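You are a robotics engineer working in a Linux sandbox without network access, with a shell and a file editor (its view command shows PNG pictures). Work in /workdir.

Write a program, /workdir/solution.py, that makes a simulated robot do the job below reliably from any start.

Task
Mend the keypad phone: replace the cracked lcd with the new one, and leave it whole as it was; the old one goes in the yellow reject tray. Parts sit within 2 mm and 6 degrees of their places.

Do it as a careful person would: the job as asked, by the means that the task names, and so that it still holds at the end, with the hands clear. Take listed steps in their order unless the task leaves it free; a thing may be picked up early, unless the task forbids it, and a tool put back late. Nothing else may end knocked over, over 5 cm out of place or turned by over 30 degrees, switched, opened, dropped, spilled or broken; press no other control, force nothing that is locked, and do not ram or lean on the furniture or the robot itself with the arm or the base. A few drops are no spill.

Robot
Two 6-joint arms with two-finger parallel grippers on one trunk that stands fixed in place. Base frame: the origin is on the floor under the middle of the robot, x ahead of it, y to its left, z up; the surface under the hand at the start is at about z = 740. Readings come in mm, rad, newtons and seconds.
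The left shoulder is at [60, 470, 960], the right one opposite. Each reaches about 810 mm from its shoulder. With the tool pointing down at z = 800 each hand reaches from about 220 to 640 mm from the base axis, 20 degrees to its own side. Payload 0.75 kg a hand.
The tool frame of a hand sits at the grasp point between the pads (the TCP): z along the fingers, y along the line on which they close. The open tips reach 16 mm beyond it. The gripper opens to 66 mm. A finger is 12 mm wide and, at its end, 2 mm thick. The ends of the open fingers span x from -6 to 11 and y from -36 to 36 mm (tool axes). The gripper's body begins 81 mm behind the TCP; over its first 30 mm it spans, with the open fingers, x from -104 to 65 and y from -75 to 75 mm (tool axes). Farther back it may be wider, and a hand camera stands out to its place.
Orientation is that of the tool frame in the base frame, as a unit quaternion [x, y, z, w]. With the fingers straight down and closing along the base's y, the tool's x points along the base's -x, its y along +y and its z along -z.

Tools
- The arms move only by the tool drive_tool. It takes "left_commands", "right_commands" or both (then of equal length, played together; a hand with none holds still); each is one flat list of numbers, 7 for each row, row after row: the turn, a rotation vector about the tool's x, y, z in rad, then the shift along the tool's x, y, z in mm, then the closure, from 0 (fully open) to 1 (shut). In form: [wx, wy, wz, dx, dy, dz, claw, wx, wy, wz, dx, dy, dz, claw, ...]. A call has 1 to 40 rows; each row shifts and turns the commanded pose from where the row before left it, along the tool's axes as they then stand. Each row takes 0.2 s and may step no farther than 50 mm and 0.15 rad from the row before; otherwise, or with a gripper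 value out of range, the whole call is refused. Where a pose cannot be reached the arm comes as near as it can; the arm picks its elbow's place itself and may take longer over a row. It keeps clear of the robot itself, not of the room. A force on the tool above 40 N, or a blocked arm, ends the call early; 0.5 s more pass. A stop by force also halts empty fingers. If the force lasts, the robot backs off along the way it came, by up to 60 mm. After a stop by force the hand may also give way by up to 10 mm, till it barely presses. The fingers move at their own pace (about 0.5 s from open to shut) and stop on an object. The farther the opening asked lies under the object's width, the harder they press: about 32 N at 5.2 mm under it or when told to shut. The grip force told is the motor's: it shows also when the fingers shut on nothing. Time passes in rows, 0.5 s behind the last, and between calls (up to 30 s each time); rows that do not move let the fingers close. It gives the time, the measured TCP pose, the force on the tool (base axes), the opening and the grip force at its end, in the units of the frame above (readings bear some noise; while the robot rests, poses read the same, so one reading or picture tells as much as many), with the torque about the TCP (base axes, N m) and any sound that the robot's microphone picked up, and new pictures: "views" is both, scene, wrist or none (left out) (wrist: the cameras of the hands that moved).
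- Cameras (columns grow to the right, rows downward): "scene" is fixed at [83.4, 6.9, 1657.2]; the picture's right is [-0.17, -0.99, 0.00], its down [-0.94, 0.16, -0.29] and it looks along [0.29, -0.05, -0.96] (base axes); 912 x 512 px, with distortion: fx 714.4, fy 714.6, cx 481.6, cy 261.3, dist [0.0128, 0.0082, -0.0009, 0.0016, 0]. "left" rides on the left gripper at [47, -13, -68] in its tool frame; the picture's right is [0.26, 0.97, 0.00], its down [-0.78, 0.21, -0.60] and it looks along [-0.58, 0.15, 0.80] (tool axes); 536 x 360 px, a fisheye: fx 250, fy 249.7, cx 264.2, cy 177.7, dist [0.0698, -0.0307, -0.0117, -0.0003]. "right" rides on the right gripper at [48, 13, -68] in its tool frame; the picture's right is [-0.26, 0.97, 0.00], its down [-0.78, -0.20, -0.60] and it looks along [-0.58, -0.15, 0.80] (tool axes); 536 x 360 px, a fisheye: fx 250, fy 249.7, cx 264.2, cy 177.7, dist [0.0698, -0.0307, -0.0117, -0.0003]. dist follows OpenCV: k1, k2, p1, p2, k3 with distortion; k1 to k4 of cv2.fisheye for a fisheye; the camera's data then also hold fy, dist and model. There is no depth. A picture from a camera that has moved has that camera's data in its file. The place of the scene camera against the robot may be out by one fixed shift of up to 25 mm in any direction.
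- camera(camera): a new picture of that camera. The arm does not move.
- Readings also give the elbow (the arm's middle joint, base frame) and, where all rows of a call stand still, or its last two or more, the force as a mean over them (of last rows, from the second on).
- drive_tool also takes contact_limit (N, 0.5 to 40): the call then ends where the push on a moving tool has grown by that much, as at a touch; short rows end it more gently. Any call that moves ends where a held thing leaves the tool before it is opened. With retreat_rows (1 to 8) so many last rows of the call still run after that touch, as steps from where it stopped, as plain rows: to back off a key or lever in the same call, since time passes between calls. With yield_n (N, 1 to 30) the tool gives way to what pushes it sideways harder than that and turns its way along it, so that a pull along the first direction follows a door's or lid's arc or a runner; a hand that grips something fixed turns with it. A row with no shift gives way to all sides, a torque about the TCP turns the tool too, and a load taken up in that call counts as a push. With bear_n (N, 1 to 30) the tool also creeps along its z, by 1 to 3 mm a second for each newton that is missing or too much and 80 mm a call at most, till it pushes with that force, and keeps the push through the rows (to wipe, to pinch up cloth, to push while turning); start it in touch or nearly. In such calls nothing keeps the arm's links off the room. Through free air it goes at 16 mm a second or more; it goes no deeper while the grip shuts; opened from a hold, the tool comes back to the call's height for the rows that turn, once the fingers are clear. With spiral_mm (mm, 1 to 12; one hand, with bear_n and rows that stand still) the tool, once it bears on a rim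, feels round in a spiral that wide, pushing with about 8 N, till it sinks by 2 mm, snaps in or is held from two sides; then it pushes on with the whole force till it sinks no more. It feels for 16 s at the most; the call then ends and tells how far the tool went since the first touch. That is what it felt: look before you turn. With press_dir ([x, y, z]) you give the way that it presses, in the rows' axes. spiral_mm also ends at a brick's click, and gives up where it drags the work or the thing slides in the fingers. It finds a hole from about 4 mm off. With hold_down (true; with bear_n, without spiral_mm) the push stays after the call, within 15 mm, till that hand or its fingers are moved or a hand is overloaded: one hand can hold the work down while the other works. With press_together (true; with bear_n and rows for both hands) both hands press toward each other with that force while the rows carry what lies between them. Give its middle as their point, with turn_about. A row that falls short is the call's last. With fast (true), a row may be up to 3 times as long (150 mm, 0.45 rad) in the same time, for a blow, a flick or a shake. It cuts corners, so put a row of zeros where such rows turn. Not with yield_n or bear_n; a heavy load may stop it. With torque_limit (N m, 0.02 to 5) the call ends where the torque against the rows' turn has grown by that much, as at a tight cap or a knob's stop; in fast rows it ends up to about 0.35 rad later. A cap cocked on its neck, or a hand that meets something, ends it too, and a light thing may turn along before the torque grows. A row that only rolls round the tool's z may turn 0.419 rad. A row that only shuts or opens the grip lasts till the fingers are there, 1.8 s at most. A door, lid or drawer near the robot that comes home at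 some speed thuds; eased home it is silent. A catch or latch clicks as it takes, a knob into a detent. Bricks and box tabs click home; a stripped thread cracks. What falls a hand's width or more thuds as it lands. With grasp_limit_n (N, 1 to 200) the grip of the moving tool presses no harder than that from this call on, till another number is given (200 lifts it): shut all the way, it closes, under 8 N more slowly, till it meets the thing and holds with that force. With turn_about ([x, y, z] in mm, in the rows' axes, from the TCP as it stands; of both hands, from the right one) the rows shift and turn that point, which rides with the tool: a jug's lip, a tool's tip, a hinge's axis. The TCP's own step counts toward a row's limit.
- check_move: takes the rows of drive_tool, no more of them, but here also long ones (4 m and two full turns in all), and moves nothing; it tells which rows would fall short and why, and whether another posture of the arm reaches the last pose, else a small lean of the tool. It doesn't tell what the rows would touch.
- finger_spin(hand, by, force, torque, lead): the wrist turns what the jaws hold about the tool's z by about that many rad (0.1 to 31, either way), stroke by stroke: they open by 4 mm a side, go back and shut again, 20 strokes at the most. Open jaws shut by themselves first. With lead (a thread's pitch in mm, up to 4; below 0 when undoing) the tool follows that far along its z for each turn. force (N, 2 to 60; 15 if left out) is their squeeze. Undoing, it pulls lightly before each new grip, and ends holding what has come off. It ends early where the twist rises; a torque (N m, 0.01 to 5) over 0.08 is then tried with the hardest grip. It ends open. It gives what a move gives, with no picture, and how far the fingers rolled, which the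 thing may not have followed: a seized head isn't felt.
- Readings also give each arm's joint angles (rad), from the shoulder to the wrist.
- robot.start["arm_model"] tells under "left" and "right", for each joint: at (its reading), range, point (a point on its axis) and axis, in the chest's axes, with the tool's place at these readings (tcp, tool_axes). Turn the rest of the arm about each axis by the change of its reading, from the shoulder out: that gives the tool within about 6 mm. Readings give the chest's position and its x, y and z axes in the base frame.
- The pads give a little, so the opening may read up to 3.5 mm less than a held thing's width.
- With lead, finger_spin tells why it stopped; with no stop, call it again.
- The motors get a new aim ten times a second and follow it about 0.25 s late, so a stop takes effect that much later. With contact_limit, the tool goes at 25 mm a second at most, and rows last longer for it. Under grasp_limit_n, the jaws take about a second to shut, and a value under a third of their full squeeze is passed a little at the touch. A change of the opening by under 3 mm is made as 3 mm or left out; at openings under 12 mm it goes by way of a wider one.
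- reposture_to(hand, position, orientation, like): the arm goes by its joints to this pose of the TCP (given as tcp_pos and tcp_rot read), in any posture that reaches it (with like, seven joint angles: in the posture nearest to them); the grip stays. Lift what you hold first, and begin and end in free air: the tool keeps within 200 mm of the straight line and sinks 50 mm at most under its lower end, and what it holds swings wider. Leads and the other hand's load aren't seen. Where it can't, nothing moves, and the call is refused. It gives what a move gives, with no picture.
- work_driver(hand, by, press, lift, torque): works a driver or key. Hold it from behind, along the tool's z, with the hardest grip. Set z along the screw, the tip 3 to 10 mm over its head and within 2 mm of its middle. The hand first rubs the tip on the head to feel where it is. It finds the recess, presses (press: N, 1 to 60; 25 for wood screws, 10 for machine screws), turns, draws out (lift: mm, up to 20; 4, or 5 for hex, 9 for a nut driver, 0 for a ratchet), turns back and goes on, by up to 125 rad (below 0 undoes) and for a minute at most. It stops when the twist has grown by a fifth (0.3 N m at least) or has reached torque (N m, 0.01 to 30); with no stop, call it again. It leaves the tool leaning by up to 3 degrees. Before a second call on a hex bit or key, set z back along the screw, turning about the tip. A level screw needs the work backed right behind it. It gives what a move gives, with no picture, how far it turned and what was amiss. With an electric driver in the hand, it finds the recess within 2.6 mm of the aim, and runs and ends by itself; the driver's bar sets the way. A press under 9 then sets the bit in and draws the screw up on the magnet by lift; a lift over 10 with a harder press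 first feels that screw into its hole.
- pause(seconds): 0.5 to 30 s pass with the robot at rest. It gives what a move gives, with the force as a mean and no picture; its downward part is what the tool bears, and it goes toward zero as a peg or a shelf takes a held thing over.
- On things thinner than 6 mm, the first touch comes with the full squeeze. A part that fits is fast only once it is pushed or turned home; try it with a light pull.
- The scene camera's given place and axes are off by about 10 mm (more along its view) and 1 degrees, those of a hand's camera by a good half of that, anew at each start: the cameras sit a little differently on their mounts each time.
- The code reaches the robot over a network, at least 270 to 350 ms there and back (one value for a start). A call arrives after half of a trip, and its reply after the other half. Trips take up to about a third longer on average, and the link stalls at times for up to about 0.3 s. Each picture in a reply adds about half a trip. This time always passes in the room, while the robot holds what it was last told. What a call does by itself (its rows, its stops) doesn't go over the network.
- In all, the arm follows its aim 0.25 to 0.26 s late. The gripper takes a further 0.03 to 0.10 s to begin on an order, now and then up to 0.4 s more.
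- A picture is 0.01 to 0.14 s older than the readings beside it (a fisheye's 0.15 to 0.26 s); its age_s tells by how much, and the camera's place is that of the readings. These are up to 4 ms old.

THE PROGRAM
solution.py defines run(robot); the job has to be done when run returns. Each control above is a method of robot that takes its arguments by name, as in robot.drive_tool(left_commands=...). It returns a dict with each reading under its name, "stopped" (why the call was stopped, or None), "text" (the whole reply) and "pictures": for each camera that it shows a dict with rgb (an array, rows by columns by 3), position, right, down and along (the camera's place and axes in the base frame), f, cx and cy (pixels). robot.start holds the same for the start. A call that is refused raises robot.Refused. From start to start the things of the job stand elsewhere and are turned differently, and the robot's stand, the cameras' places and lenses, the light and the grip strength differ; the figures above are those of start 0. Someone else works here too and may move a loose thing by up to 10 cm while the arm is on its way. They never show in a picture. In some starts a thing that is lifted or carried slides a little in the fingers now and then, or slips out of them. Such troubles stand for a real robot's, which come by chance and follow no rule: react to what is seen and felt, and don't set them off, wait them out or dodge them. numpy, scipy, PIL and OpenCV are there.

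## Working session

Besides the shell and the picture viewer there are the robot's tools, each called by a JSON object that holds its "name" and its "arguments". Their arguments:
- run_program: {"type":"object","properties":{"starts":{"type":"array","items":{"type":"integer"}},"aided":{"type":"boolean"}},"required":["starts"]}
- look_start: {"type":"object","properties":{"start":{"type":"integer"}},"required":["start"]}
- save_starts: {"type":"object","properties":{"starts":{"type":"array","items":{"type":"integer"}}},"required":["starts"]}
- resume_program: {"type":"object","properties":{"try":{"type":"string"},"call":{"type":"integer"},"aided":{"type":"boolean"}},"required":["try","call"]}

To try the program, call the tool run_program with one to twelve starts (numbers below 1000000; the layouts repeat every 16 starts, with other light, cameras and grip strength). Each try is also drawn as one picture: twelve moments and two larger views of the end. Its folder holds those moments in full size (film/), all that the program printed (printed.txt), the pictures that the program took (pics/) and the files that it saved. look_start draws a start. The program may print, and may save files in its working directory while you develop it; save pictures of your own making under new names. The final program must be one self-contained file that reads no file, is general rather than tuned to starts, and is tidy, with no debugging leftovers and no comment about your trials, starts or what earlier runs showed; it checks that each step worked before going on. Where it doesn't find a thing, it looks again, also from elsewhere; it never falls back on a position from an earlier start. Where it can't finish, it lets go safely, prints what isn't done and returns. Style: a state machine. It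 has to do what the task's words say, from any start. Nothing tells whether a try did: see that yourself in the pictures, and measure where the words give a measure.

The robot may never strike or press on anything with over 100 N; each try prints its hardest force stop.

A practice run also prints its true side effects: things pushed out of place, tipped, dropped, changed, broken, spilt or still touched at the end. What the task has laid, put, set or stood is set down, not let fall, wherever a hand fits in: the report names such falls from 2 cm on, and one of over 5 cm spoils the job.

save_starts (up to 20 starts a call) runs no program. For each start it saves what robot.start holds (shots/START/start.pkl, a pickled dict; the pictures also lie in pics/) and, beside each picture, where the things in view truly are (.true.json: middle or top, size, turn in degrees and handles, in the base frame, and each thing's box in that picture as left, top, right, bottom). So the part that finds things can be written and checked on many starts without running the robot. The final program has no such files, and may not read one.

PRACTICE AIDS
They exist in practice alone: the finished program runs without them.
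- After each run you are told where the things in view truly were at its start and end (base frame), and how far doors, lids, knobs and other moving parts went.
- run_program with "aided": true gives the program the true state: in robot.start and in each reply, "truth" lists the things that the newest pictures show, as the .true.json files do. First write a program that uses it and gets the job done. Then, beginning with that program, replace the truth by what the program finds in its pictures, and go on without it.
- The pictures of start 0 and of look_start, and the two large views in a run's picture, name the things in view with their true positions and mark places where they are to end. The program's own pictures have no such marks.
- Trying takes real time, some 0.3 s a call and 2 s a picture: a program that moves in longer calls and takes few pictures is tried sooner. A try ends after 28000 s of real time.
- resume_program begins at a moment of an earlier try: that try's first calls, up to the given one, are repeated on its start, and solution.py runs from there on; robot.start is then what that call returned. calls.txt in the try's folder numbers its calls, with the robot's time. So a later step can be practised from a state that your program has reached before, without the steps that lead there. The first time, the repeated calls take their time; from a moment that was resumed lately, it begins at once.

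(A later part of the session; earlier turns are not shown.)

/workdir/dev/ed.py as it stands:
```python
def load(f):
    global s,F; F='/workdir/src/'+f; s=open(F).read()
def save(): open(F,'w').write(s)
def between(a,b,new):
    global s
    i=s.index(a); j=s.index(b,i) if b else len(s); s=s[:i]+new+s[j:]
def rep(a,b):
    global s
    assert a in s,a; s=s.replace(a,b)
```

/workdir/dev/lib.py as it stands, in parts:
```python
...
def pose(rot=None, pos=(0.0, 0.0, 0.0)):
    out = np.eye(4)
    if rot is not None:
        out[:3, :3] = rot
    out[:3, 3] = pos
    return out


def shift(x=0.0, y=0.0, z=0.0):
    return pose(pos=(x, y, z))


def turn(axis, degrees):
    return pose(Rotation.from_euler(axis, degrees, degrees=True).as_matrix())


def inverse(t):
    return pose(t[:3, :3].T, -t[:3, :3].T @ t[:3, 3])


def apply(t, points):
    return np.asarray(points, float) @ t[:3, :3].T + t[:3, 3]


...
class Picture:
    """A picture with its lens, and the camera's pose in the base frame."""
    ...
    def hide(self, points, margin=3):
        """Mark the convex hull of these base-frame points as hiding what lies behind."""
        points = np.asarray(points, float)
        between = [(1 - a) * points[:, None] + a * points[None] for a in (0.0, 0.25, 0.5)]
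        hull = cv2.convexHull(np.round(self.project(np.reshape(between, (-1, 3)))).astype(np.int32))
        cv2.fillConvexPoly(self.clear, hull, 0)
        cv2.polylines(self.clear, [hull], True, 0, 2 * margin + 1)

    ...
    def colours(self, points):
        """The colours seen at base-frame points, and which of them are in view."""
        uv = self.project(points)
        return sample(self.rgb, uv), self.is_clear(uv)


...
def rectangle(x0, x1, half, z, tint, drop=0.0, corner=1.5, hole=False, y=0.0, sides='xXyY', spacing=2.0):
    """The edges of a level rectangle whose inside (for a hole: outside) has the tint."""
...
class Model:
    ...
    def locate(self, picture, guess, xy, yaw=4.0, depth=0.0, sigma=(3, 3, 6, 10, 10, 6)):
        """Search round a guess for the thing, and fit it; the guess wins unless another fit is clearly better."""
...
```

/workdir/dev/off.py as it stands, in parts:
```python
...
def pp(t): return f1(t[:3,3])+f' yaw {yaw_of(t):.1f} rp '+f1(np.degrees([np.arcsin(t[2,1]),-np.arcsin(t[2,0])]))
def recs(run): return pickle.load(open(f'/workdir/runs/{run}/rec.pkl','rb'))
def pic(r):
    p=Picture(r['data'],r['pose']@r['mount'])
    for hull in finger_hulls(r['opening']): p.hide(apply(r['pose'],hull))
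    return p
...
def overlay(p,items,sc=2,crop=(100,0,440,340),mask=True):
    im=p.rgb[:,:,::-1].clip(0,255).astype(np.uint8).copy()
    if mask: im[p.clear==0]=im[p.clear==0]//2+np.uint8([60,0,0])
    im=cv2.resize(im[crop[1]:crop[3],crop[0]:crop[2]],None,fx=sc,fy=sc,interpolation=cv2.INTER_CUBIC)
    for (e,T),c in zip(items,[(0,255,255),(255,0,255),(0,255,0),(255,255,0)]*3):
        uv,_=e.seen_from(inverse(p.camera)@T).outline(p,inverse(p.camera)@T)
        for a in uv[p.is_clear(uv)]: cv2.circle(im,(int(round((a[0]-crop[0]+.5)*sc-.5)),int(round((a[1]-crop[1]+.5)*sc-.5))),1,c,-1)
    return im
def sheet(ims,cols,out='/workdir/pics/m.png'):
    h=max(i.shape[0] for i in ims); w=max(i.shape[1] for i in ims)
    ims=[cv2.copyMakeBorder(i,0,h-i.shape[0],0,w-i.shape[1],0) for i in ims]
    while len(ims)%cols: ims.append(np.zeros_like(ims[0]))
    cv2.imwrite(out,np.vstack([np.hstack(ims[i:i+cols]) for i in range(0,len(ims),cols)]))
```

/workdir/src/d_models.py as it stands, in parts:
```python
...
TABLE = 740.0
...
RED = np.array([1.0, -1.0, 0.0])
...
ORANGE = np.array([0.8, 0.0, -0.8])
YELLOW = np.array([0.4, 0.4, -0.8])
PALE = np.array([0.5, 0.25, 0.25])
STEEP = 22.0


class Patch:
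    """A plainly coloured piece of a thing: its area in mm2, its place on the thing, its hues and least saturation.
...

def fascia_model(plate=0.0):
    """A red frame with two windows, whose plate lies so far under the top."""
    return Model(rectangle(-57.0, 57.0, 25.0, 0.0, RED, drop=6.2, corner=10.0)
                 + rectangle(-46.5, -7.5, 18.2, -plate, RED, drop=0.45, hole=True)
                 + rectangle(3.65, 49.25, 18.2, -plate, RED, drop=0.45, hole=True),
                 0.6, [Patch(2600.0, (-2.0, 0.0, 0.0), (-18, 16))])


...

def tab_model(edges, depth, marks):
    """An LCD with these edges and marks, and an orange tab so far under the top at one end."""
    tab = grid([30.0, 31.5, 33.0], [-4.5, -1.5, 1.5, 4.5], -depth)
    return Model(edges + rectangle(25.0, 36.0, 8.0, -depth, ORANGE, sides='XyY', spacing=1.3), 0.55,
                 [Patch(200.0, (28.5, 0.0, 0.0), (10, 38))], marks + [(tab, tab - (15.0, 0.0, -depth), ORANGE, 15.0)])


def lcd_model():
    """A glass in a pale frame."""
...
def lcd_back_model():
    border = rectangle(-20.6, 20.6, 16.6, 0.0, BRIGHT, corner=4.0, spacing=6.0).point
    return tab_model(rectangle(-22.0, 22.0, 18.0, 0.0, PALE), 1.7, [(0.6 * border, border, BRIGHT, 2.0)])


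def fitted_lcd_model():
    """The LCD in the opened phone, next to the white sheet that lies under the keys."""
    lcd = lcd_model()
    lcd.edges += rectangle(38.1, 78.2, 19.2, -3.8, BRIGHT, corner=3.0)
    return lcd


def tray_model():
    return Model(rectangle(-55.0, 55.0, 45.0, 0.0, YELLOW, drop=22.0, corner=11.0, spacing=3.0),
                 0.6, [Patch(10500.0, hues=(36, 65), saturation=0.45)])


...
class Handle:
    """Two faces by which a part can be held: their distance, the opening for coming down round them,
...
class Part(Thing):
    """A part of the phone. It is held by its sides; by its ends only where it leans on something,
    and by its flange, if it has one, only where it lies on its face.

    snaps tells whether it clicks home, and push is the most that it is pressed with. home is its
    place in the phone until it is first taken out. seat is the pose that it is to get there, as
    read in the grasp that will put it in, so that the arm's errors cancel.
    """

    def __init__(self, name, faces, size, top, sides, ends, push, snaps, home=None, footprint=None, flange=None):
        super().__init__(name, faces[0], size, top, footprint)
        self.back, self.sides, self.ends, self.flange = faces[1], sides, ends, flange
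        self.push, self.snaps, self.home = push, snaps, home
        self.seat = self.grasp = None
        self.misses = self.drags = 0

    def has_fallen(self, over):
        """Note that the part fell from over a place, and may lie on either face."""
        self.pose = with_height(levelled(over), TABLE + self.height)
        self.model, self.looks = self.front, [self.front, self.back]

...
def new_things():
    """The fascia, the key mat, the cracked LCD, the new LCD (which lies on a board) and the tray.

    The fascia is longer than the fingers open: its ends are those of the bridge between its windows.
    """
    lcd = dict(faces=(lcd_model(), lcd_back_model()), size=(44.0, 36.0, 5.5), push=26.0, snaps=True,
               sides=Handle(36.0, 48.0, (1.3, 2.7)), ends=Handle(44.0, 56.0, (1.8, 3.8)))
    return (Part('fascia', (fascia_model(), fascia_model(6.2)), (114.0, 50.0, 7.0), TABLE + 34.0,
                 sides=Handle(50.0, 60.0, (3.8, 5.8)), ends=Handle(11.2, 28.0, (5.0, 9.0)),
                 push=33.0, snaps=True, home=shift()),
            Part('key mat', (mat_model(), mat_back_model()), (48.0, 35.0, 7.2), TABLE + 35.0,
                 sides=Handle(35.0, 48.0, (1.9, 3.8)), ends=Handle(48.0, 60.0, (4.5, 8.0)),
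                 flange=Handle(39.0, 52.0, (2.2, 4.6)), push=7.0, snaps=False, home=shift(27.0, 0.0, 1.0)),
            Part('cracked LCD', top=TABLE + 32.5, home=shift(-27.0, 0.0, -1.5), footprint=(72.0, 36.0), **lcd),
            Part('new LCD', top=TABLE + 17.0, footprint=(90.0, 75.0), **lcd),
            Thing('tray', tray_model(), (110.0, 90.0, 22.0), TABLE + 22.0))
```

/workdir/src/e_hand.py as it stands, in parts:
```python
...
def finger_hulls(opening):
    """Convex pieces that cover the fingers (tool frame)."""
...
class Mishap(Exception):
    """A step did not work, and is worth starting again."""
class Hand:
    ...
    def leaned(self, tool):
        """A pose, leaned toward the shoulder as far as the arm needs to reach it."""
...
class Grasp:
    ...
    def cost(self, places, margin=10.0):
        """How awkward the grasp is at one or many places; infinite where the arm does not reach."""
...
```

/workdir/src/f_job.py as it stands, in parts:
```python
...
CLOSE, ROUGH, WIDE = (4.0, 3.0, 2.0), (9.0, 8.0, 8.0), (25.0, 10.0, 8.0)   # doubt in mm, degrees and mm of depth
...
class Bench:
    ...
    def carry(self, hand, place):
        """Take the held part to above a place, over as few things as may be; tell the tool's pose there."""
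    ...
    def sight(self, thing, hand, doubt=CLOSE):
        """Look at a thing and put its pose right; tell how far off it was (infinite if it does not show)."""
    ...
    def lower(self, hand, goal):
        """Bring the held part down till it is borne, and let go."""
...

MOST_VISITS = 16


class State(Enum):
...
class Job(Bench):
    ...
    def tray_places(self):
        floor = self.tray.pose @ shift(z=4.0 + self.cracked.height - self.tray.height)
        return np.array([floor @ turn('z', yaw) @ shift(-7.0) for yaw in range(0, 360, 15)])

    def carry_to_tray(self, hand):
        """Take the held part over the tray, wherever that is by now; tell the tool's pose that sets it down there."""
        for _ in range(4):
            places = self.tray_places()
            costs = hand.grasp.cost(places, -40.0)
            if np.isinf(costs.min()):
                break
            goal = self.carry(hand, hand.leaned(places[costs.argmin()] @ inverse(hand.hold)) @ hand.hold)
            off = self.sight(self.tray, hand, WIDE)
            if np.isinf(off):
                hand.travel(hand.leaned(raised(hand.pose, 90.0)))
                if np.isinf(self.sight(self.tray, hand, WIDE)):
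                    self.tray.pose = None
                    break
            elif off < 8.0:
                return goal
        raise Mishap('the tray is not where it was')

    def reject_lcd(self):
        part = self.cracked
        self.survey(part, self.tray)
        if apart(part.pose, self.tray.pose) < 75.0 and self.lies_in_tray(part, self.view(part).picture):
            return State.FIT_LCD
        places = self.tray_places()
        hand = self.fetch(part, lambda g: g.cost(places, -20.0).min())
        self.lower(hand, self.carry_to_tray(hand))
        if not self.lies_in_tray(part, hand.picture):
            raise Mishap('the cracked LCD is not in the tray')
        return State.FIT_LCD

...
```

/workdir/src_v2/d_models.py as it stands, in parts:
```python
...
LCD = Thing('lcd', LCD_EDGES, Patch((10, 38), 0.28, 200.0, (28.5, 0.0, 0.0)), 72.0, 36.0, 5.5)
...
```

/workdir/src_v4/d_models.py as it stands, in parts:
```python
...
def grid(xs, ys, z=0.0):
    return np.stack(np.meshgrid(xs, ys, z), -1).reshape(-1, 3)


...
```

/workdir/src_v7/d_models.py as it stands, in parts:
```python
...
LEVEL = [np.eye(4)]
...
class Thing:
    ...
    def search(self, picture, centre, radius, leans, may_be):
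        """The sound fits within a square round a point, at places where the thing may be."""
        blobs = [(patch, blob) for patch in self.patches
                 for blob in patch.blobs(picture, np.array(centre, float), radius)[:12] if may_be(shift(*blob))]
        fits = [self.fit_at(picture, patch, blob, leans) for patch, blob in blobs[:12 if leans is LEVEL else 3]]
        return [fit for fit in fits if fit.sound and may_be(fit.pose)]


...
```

```bash
cd /workdir; python3 - <<'E'
exec(open('/workdir/dev/ed.py').read()); load('d_models.py')
rep('''def tab_model(edges, depth, marks):
    """An LCD with these edges and marks, and an orange tab so far under the top at one end."""''','''def tab_model(edges, depth, marks, tint=ORANGE):
    """An LCD with these edges and marks, and an orange tab so far under the top at one end."""''')
rep("rectangle(25.0, 36.0, 8.0, -depth, ORANGE, sides","rectangle(25.0, 36.0, 8.0, -depth, tint, sides")
rep('''def fitted_lcd_model():''','''def rejected_lcd_model():
    """Either face of an LCD, with the tray's yellow all round it."""
    return tab_model(rectangle(-22.0, 22.0, 18.0, 0.0, -YELLOW, drop=3.0), 3.0, [], RED)


def fitted_lcd_model():''')
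rep('''        self.back, self.sides, self.ends, self.flange = faces[1], sides, ends, flange
''','''        self.faces, self.back = faces, faces[1]
        self.sides, self.ends, self.flange = sides, ends, flange
''')
rep("self.model, self.looks = self.front, [self.front, self.back]","self.model, self.looks = self.front, self.faces")
rep('''    snaps tells whether it clicks home,''','''    faces are the models of its front, of its back, and of whatever other looks it may have.
    snaps tells whether it clicks home,''')
between("    lcd = dict(faces","    return (Part('fascia'",'''    faces = (lcd_model(), lcd_back_model())
    lcd = dict(size=(44.0, 36.0, 5.5), push=26.0, snaps=True,
               sides=Handle(36.0, 48.0, (1.3, 2.7)), ends=Handle(44.0, 56.0, (1.8, 3.8)))
''')
rep('''            Part('cracked LCD', top=TABLE + 32.5, home=shift(-27.0, 0.0, -1.5), footprint=(72.0, 36.0), **lcd),
            Part('new LCD', top=''','''            Part('cracked LCD', faces + (rejected_lcd_model(),), top=TABLE + 32.5, home=shift(-27.0, 0.0, -1.5),
                 footprint=(72.0, 36.0), **lcd),
            Part('new LCD', faces, top=''')
save()
E
./mk.sh; cat dev/off.py; cat > dev/t47.py <<'E'
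from off import *
import glob,time
M=rejected_lcd_model(); F=lcd_model()
for drop in (0.0,3.0,5.5):
  M=tab_model(rectangle(-22.0, 22.0, 18.0, 0.0, -YELLOW, drop=drop), 3.0, [], RED); res=[]
  for f in sorted(glob.glob('/workdir/runs/04[3-7]*/rec.pkl')):
    L=open(f.replace('rec.pkl','log.txt')).read().split('\n'); ns=[]
    for i,l in enumerate(L):
        t=l.split()
        if t[1:3]==['SIGHT','cracked'] and any('SIGHT tray' in x for x in L[i-9:i]) and any('LOWER cracked' in x for x in L[i-8:i]): ns.append(int(t[0]))
    if not ns: continue
    R=pickle.load(open(f,'rb'))
    for r in R:
        if r['n'] in ns[:1]:
            p=Picture(r['data'],r['pose']@r['mount'])
            for h in finger_hulls(r['opening']): p.hide(apply(r['pose'],h))
            g=max(r['fits'],key=lambda x:x[3]); 
            fit=M.locate(p,g[1],4.,3.,2.)
            if not fit.sound:
                fs=M.search(p,g[1][:3,3],150.,LEVEL,lambda t:True); fit=max(fs,key=lambda x:x.merit) if fs else fit
            res.append((fit.share,g[2],fit.pose[2,3]-g[1][2,3]))
            if fit.share<0.85: print(f.split('/')[-2],r['n'],'%.2f %.2f'%(fit.share,g[2]),fit.sound)
  a=np.array(res); print(drop,len(a),np.percentile(a,[0,10,50,90,100],0).round(2).T.tolist())
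E
cd dev; python3 t47.py
```

```text
from lib import *
import pickle
np.set_printoptions(precision=2, suppress=True, linewidth=200)
def f1(v): return '['+' '.join(f'{a:.1f}' for a in v)+']'
def pp(t): return f1(t[:3,3])+f' yaw {yaw_of(t):.1f} rp '+f1(np.degrees([np.arcsin(t[2,1]),-np.arcsin(t[2,0])]))
def recs(run): return pickle.load(open(f'/workdir/runs/{run}/rec.pkl','rb'))
def pic(r):
    p=Picture(r['data'],r['pose']@r['mount'])
    for hull in finger_hulls(r['opening']): p.hide(apply(r['pose'],hull))
    return p
def rect(r,T,xr,yr,z=0,s=8,gamma=0.7):
    X,Y=np.meshgrid(np.arange(xr[0],xr[1],1/s),np.arange(yr[1],yr[0],-1/s))
    uv=pic(r).project(apply(T,np.stack([X,Y,X*0+z],-1))).astype(np.float32)
    im=cv2.remap(r['data']['rgb'],uv[...,0],uv[...,1],cv2.INTER_CUBIC)[:,:,::-1]
    im=np.ascontiguousarray((255*(im/255.)**gamma).astype(np.uint8))
    for x in range(int(np.ceil(xr[0]/5))*5,int(xr[1]),5):
        u=int(round((x-xr[0])*s))
        if x%10==0: cv2.putText(im,str(x),(u-8,12),0,0.4,(0,255,255))
        for y in range(int(np.ceil(yr[0]/5))*5,int(yr[1]),5):
            v=int(round((yr[1]-y)*s)); cv2.circle(im,(u,v),1,(255,0,255),-1)
            if y%10==0: cv2.putText(im,str(y),(2,v+4),0,0.4,(0,255,255))
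    return im
def overlay(p,items,sc=2,crop=(100,0,440,340),mask=True):
    im=p.rgb[:,:,::-1].clip(0,255).astype(np.uint8).copy()
    if mask: im[p.clear==0]=im[p.clear==0]//2+np.uint8([60,0,0])
    im=cv2.resize(im[crop[1]:crop[3],crop[0]:crop[2]],None,fx=sc,fy=sc,interpolation=cv2.INTER_CUBIC)
    for (e,T),c in zip(items,[(0,255,255),(255,0,255),(0,255,0),(255,255,0)]*3):
        uv,_=e.seen_from(inverse(p.camera)@T).outline(p,inverse(p.camera)@T)
        for a in uv[p.is_clear(uv)]: cv2.circle(im,(int(round((a[0]-crop[0]+.5)*sc-.5)),int(round((a[1]-crop[1]+.5)*sc-.5))),1,c,-1)
    return im
def sheet(ims,cols,out='/workdir/pics/m.png'):
    h=max(i.shape[0] for i in ims); w=max(i.shape[1] for i in ims)
    ims=[cv2.copyMakeBorder(i,0,h-i.shape[0],0,w-i.shape[1],0) for i in ims]
    while len(ims)%cols: ims.append(np.zeros_like(ims[0]))
    cv2.imwrite(out,np.vstack([np.hstack(ims[i:i+cols]) for i in range(0,len(ims),cols)]))
043_start48 165 0.80 0.83 True
043_start49 173 0.82 0.77 True
043_start50 160 0.78 0.83 True
043_start51 160 0.68 0.74 True
043_start52 161 0.77 0.81 True
043_start53 175 0.82 0.83 True
043_start54 155 0.76 0.83 True
043_start55 213 0.76 0.82 True
043_start56 187 0.77 0.84 True
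043_start57 164 0.82 0.83 True
045_start11 388 0.75 0.83 True
045_start14 384 0.82 0.82 True
045_start7 361 0.82 0.83 True
046_start58 146 0.78 0.79 True
046_start59 174 0.76 0.83 True
046_start60 165 0.77 0.71 True
046_start61 146 0.82 0.83 True
046_start62 148 0.76 0.76 True
046_start64 146 0.76 0.83 True
046_start66 172 0.82 0.83 True
046_start67 148 0.74 0.83 True
046_start68 168 0.81 0.83 True
046_start69 214 0.82 0.83 True
047_start70 167 0.75 0.82 True
047_start71 194 0.25 0.44 False
047_start72 143 0.80 0.82 True
047_start73 167 0.75 0.83 True
047_start74 178 0.75 0.83 True
047_start75 179 0.80 0.69 True
047_start76 180 0.80 0.83 True
047_start77 213 0.77 0.83 True
047_start79 180 0.78 0.83 True
047_start80 193 0.81 0.84 True
047_start81 146 0.80 0.78 True
0.0 35 [[0.25, 0.75, 0.78, 0.82, 0.85], [0.44, 0.75, 0.83, 0.83, 0.84], [0.26, 0.41, 0.88, 1.48, 1.65]]
043_start48 165 0.82 0.83 True
043_start51 160 0.80 0.74 True
043_start52 161 0.82 0.81 True
043_start54 155 0.82 0.83 True
043_start55 213 0.80 0.82 True
043_start56 187 0.82 0.84 True
045_start14 384 0.82 0.82 True
046_start59 174 0.82 0.83 True
046_start60 165 0.83 0.71 True
046_start62 148 0.82 0.76 True
046_start64 146 0.82 0.83 True
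046_start68 168 0.82 0.83 True
047_start70 167 0.79 0.82 True
047_start71 194 0.24 0.44 False
047_start72 143 0.82 0.82 True
047_start75 179 0.82 0.69 True
047_start80 193 0.82 0.84 True
3.0 35 [[0.24, 0.81, 0.85, 0.93, 0.94], [0.44, 0.75, 0.83, 0.83, 0.84], [0.42, 0.47, 0.81, 1.21, 1.66]]
043_start48 165 0.82 0.83 True
043_start49 173 0.82 0.77 True
043_start51 160 0.74 0.74 True
043_start52 161 0.84 0.81 True
043_start53 175 0.83 0.83 True
043_start54 155 0.82 0.83 True
043_start56 187 0.84 0.84 True
043_start57 164 0.82 0.83 True
045_start11 388 0.78 0.83 True
046_start59 174 0.82 0.83 True
046_start60 165 0.79 0.71 True
046_start61 146 0.82 0.83 True
046_start64 146 0.82 0.83 True
046_start65 152 0.82 0.78 True
046_start66 172 0.83 0.83 True
047_start70 167 0.84 0.82 True
047_start73 167 0.82 0.83 True
047_start74 178 0.81 0.83 True
047_start76 180 0.82 0.83 True
047_start79 180 0.84 0.83 True
047_start80 193 0.82 0.84 True
047_start81 146 0.77 0.78 True
5.5 35 [[0.74, 0.8, 0.83, 0.88, 0.93], [0.44, 0.75, 0.83, 0.83, 0.84], [-37.19, 0.3, 0.63, 1.01, 1.38]]
```

```bash
cd /workdir; python3 - <<'E'
exec(open('/workdir/dev/ed.py').read()); load('d_models.py')
rep('''def fascia_model(plate''','''class Island(Patch):
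    """A piece that lacks the colour of what lies round it."""

    def shows(self, picture, points):
        coloured, in_view = super().shows(picture, points)
        return in_view & ~coloured, in_view


def fascia_model(plate''')
rep('''    return tab_model(rectangle(-22.0, 22.0, 18.0, 0.0, -YELLOW, drop=3.0), 3.0, [], RED)
''','''    lcd = tab_model(rectangle(-22.0, 22.0, 18.0, 0.0, -YELLOW, drop=3.6), 3.6, [], RED)
    lcd.patches.append(Island(1700.0, (2.0, 0.0, 0.0), **TRAY_COLOUR))
    return lcd
''')
rep("[Patch(10500.0, hues=(36, 65), saturation=0.45)]","[Patch(10500.0, **TRAY_COLOUR)]")
rep("STEEP = 22.0\n","TRAY_COLOUR = dict(hues=(36, 65), saturation=0.45)\nSTEEP = 22.0\n")
save()
E
./mk.sh; cat > dev/t48.py <<'E'
from off import *
M=rejected_lcd_model(); R=recs('047_start71'); ims=[]
for r in R:
    if r['n'] in (194,198,201,204,207,210,219,225,231,237) or (r['tag']=='scene' and r['n']<240 and r['n']>200):
        p=pic(r) if r['pose'] is not None else Picture(r['data'])
        fs=M.search(p,(396,-200,750.),150.,LEVEL,lambda t:True)
        hsv=cv2.cvtColor(p.rgb,cv2.COLOR_RGB2HSV); y=hsv[(hsv[...,1]>0.6)&(hsv[...,0]>25)&(hsv[...,0]<70)&(p.clear>0)]
        print(r['n'],[(round(f.share,2),pp(f.pose)) for f in fs],np.percentile(y[:,0],[5,50,95]).round() if len(y) else '')
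        if fs and r['pose'] is not None: ims.append(overlay(p,[(M.edges,fs[0].pose)],1.5 and 2,(100,0,440,200)))
sheet(ims,3)
E
cd dev; python3 t48.py; python3 - <<'E'
from off import *
import glob
# hue of the tray over starts
o=[]
for f in sorted(glob.glob('/workdir/runs/04[3-7]*/rec.pkl')):
    R=pickle.load(open(f,'rb'))
    for r in [r for r in R if r['tag']=='tray'][1:]:
        g=max(r['fits'],key=lambda x:x[3]*x[4])
        if not g[4]: continue
        p=pic(r); c,v=p.colours(apply(g[1],grid(np.arange(-45,46,3.),np.arange(-35,36,3.))).reshape(1,-1,3)); h=cv2.cvtColor(c,cv2.COLOR_RGB2HSV)[v]
        h=h[h[:,1]>0.4]
        if len(h)>50: o.append((np.percentile(h[:,0],10),np.median(h[:,0]),np.percentile(h[:,0],90),np.percentile(h[:,1],10)))
print(np.percentile(o,[0,5,50,95,100],0).round(2))
E
```

```text
194 [(0.84, '[392.0 -205.2 748.4] yaw -139.7 rp [4.6 0.4]'), (0.84, '[392.0 -205.2 748.4] yaw -139.7 rp [4.6 0.4]')] [39. 41. 42.]
198 [(0.92, '[393.4 -210.1 748.2] yaw -140.3 rp [5.0 0.1]'), (0.92, '[393.4 -210.1 748.2] yaw -140.3 rp [5.0 0.1]')] [39. 41. 43.]
201 [(1.0, '[388.7 -210.5 747.5] yaw -140.2 rp [5.0 -0.3]'), (1.0, '[388.7 -210.5 747.5] yaw -140.1 rp [5.0 -0.3]')] [40. 42. 43.]
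204 [(0.89, '[388.4 -206.4 747.3] yaw -139.7 rp [4.4 0.1]'), (0.89, '[388.4 -206.5 747.3] yaw -139.7 rp [4.4 0.1]')] [39. 41. 43.]
207 [(1.0, '[402.2 -208.9 753.5] yaw -141.0 rp [6.1 0.2]'), (1.0, '[402.2 -208.9 753.6] yaw -141.0 rp [6.0 0.2]')] [40. 42. 43.]
210 [(1.0, '[394.9 -221.1 743.5] yaw -140.8 rp [6.1 -0.0]'), (1.0, '[394.9 -221.0 743.5] yaw -140.8 rp [6.2 0.0]')] [39. 41. 42.]
212 [(0.65, '[366.3 -213.6 735.4] yaw 32.9 rp [-1.0 -0.1]')] [38. 44. 45.]
219 [(1.0, '[418.4 -206.3 760.9] yaw -141.1 rp [5.7 2.6]'), (1.0, '[418.5 -206.4 760.9] yaw -141.1 rp [5.7 2.6]')] [39. 42. 43.]
225 [] [40. 42. 43.]
231 [(1.0, '[395.0 -214.1 752.3] yaw -141.0 rp [5.6 -0.7]'), (1.0, '[395.0 -214.1 752.2] yaw -141.0 rp [5.7 -0.7]')] [39. 41. 43.]
237 [(1.0, '[417.7 -198.9 761.5] yaw -140.3 rp [4.7 3.0]'), (1.0, '[417.6 -198.8 761.7] yaw -140.3 rp [4.7 3.0]')] [39. 42. 43.]
[[20.28 37.71 38.81  0.52]
 [22.56 40.81 42.07  0.55]
 [39.1  43.45 44.53  0.63]
 [43.43 45.84 48.18  0.74]
 [44.28 46.14 55.68  0.75]]
```

View /workdir/pics/m.png

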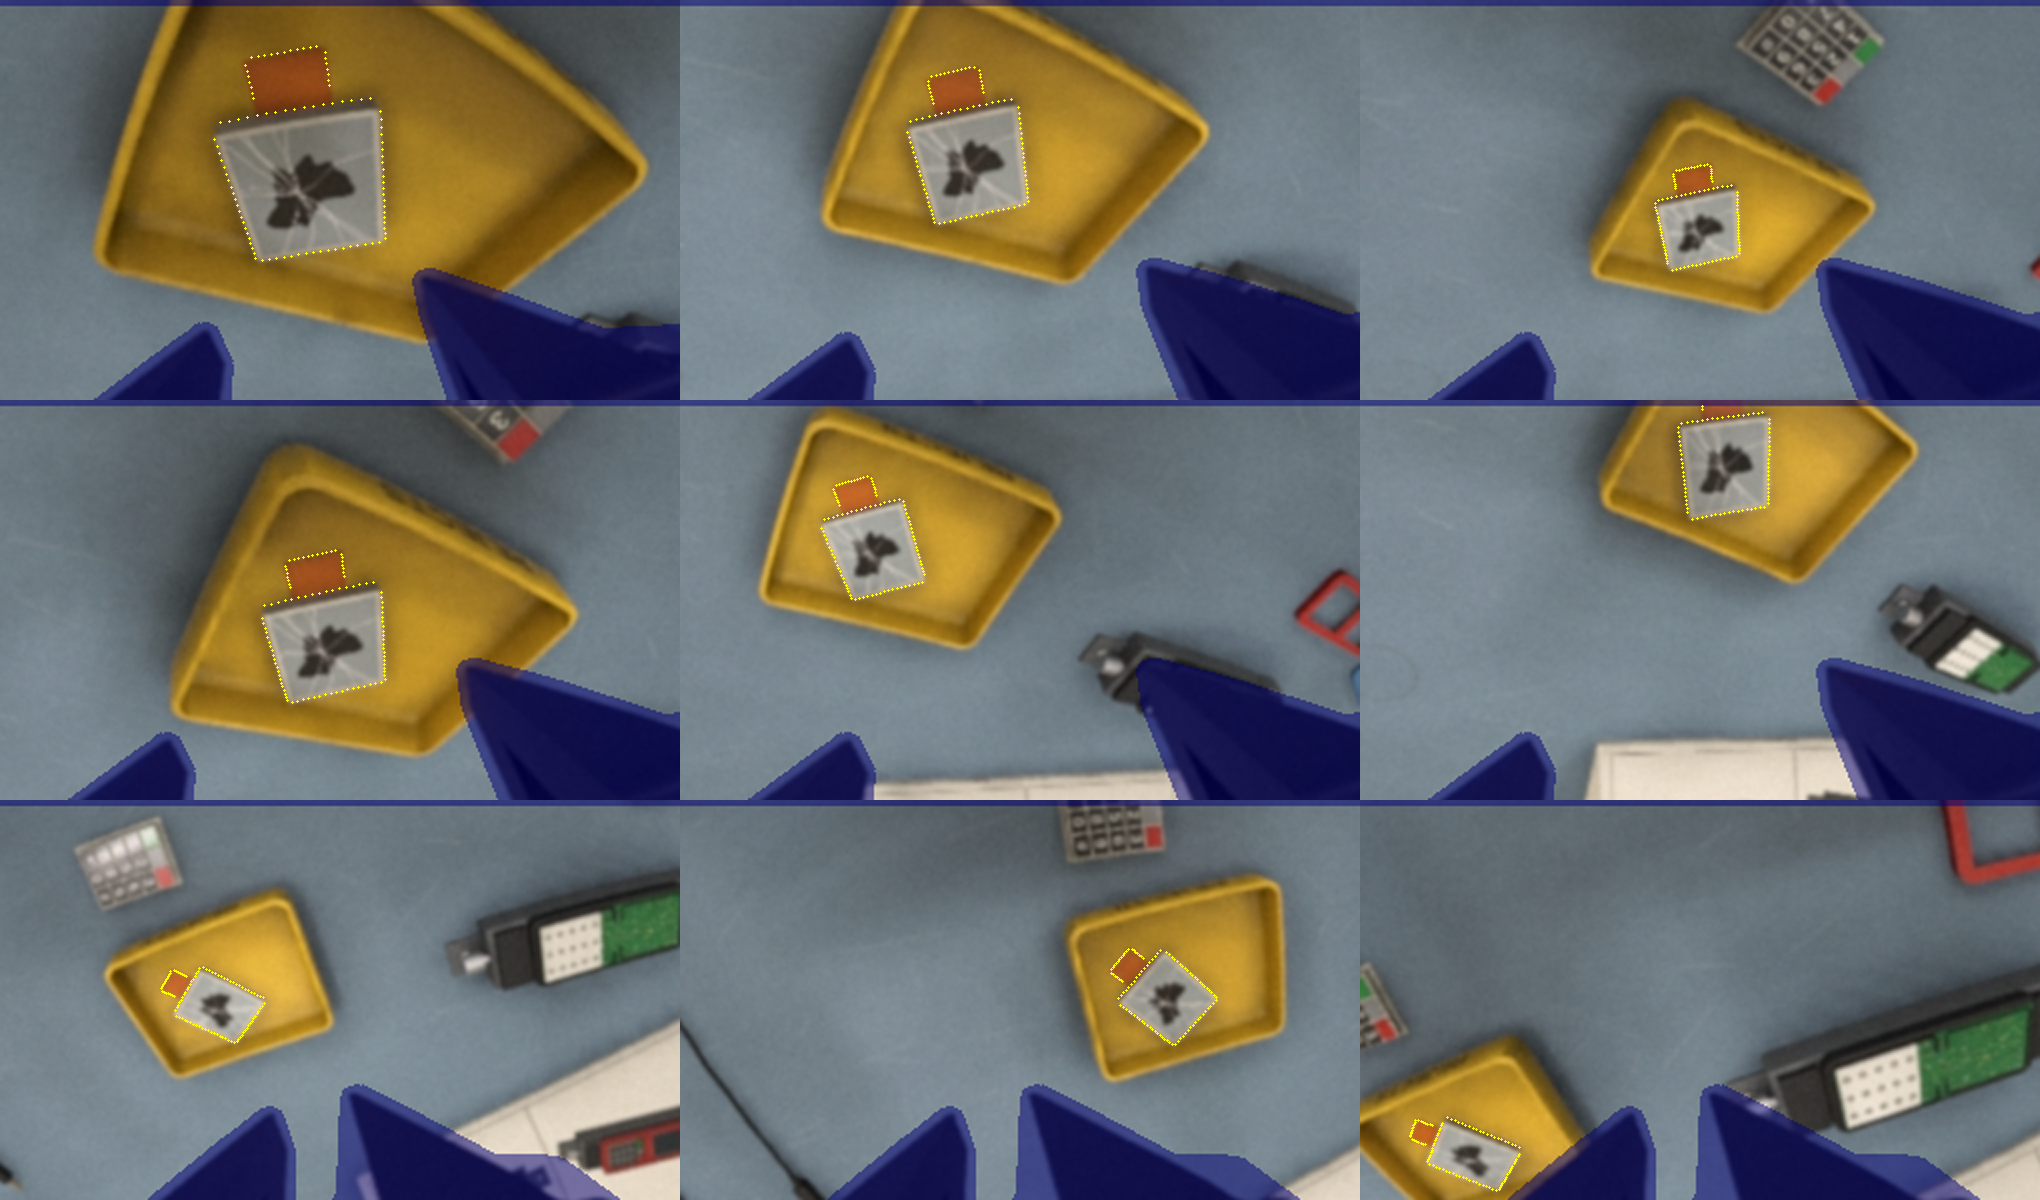

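```bash
cd /workdir; python3 - <<'E'
exec(open('/workdir/dev/ed.py').read()); load('d_models.py')
rep("hues=(36, 65)","hues=(32, 65)")
save()
load('f_job.py')
rep('''        floor = self.tray.pose @ shift(z=4.0 + self.cracked.height - self.tray.height)
        return np.array([floor @ turn('z', yaw) @ shift(-7.0) for yaw in range(0, 360, 15)])
''','''        floor = self.tray.pose @ shift(z=4.0 + self.cracked.height - self.tray.height)
        return np.array([floor @ turn('z', yaw) @ shift(-4.0) for yaw in TRAY_YAWS])
''')
rep('''            costs = hand.grasp.cost(places, -40.0)
''','''            costs = hand.grasp.cost(places, -40.0) + 10.0 * np.abs(np.sin(np.radians(TRAY_YAWS)))
''')
rep('''        """Take the held part over the tray, wherever that is by now; tell the tool's pose that sets it down there."""
''','''        """Take the held part over the tray, wherever that is by now; tell the tool's pose that sets it down there.

        The tray stands level, so the lean that it seems to have is the camera's, and is allowed for.
        """
''')
rep('''            goal = self.carry(hand, hand.leaned(places[costs.argmin()] @ inverse(hand.hold)) @ hand.hold)
''','''            place = places[costs.argmin()]
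            goal = self.carry(hand, hand.leaned(place @ inverse(hand.hold)) @ hand.hold)
''')
rep('''            elif off < 8.0:
                return goal
''','''            elif off < 8.0:
                skew = (hand.pose[2, 3] - goal[2, 3]) * self.tray.pose[:2, 2]
                return shift(*(self.tray_places()[costs.argmin()] - place)[:3, 3] + np.r_[skew, 0.0]) @ goal
''')
rep('''        self.lower(hand, self.carry_to_tray(hand))
''','''        goal = self.carry_to_tray(hand)
        part.model, part.looks = part.faces[-1], part.faces
        self.lower(hand, goal)
''')
rep("MOST_VISITS = 16\n","MOST_VISITS = 16\nTRAY_YAWS = np.arange(0.0, 360.0, 15.0)\n")
save()
E
awk 'length>120' src/*.py; ./mk.sh; grep -n "def carry_to_tray" -A45 src/f_job.py
```

```text
561:    def carry_to_tray(self, hand):
562-        """Take the held part over the tray, wherever that is by now; tell the tool's pose that sets it down there.
563-
564-        The tray stands level, so the lean that it seems to have is the camera's, and is allowed for.
565-        """
566-        for _ in range(4):
567-            places = self.tray_places()
568-            costs = hand.grasp.cost(places, -40.0) + 10.0 * np.abs(np.sin(np.radians(TRAY_YAWS)))
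569-            if np.isinf(costs.min()):
570-                break
571-            place = places[costs.argmin()]
572-            goal = self.carry(hand, hand.leaned(place @ inverse(hand.hold)) @ hand.hold)
573-            off = self.sight(self.tray, hand, WIDE)
574-            if np.isinf(off):
575-                hand.travel(hand.leaned(raised(hand.pose, 90.0)))
576-                if np.isinf(self.sight(self.tray, hand, WIDE)):
577-                    self.tray.pose = None
578-                    break
579-            elif off < 8.0:
580-                skew = (hand.pose[2, 3] - goal[2, 3]) * self.tray.pose[:2, 2]
581-                return shift(*(self.tray_places()[costs.argmin()] - place)[:3, 3] + np.r_[skew, 0.0]) @ goal
582-        raise Mishap('the tray is not where it was')
583-
584-    def reject_lcd(self):
585-        part = self.cracked
586-        self.survey(part, self.tray)
587-        if apart(part.pose, self.tray.pose) < 75.0 and self.lies_in_tray(part, self.view(part).picture):
588-            return State.FIT_LCD
589-        places = self.tray_places()
590-        hand = self.fetch(part, lambda g: g.cost(places, -20.0).min())
591-        goal = self.carry_to_tray(hand)
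592-        part.model, part.looks = part.faces[-1], part.faces
593-        self.lower(hand, goal)
594-        if not self.lies_in_tray(part, hand.picture):
595-            raise Mishap('the cracked LCD is not in the tray')
596-        return State.FIT_LCD
597-
598-    def fit(self, part):
599-        """Put a part into the phone; tell whether it went home."""
600-        if part.back in part.looks:
601-            self.view(part)
602-        if part.model is part.back:
603-            self.turn_over(part)
604-            raise Mishap('the %s lay on its face' % part.name)
605-        hand = self.fetch(part, lambda g: 0.0 if g is part.grasp else np.inf)
606-        home = part.model is part.front and self.put_in(hand) and part.is_seated(2.2)
```

```bash
cd /workdir; python3 - <<'E'
exec(open('/workdir/dev/ed.py').read()); load('f_job.py')
between("        for _ in range(4):\n            places = self.tray_places()","            off = self.sight(self.tray, hand, WIDE)",'''        def tool_at(index):
            return hand.leaned(self.tray_places()[index] @ inverse(hand.hold))

        for _ in range(4):
            costs = hand.grasp.cost(self.tray_places(), -40.0) + 10.0 * np.abs(np.sin(np.radians(TRAY_YAWS)))
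            if np.isinf(costs.min()):
                break
            self.carry(hand, tool_at(costs.argmin()) @ hand.hold)
''')
between("                skew = (hand","        raise Mishap('the tray is not where it was')",'''                goal = tool_at(costs.argmin())
                return shift(*(hand.pose[2, 3] - goal[2, 3]) * self.tray.pose[:2, 2]) @ goal
''')
save()
E
awk 'length>120' src/*.py; ./mk.sh; sed -n 555,586p src/f_job.py
```

```text
        return State.REJECT_LCD

    def tray_places(self):
        floor = self.tray.pose @ shift(z=4.0 + self.cracked.height - self.tray.height)
        return np.array([floor @ turn('z', yaw) @ shift(-4.0) for yaw in TRAY_YAWS])

    def carry_to_tray(self, hand):
        """Take the held part over the tray, wherever that is by now; tell the tool's pose that sets it down there.

        The tray stands level, so the lean that it seems to have is the camera's, and is allowed for.
        """
        def tool_at(index):
            return hand.leaned(self.tray_places()[index] @ inverse(hand.hold))

        for _ in range(4):
            costs = hand.grasp.cost(self.tray_places(), -40.0) + 10.0 * np.abs(np.sin(np.radians(TRAY_YAWS)))
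            if np.isinf(costs.min()):
                break
            self.carry(hand, tool_at(costs.argmin()) @ hand.hold)
            off = self.sight(self.tray, hand, WIDE)
            if np.isinf(off):
                hand.travel(hand.leaned(raised(hand.pose, 90.0)))
                if np.isinf(self.sight(self.tray, hand, WIDE)):
                    self.tray.pose = None
                    break
            elif off < 8.0:
                goal = tool_at(costs.argmin())
                return shift(*(hand.pose[2, 3] - goal[2, 3]) * self.tray.pose[:2, 2]) @ goal
        raise Mishap('the tray is not where it was')

    def reject_lcd(self):
        part = self.cracked
```

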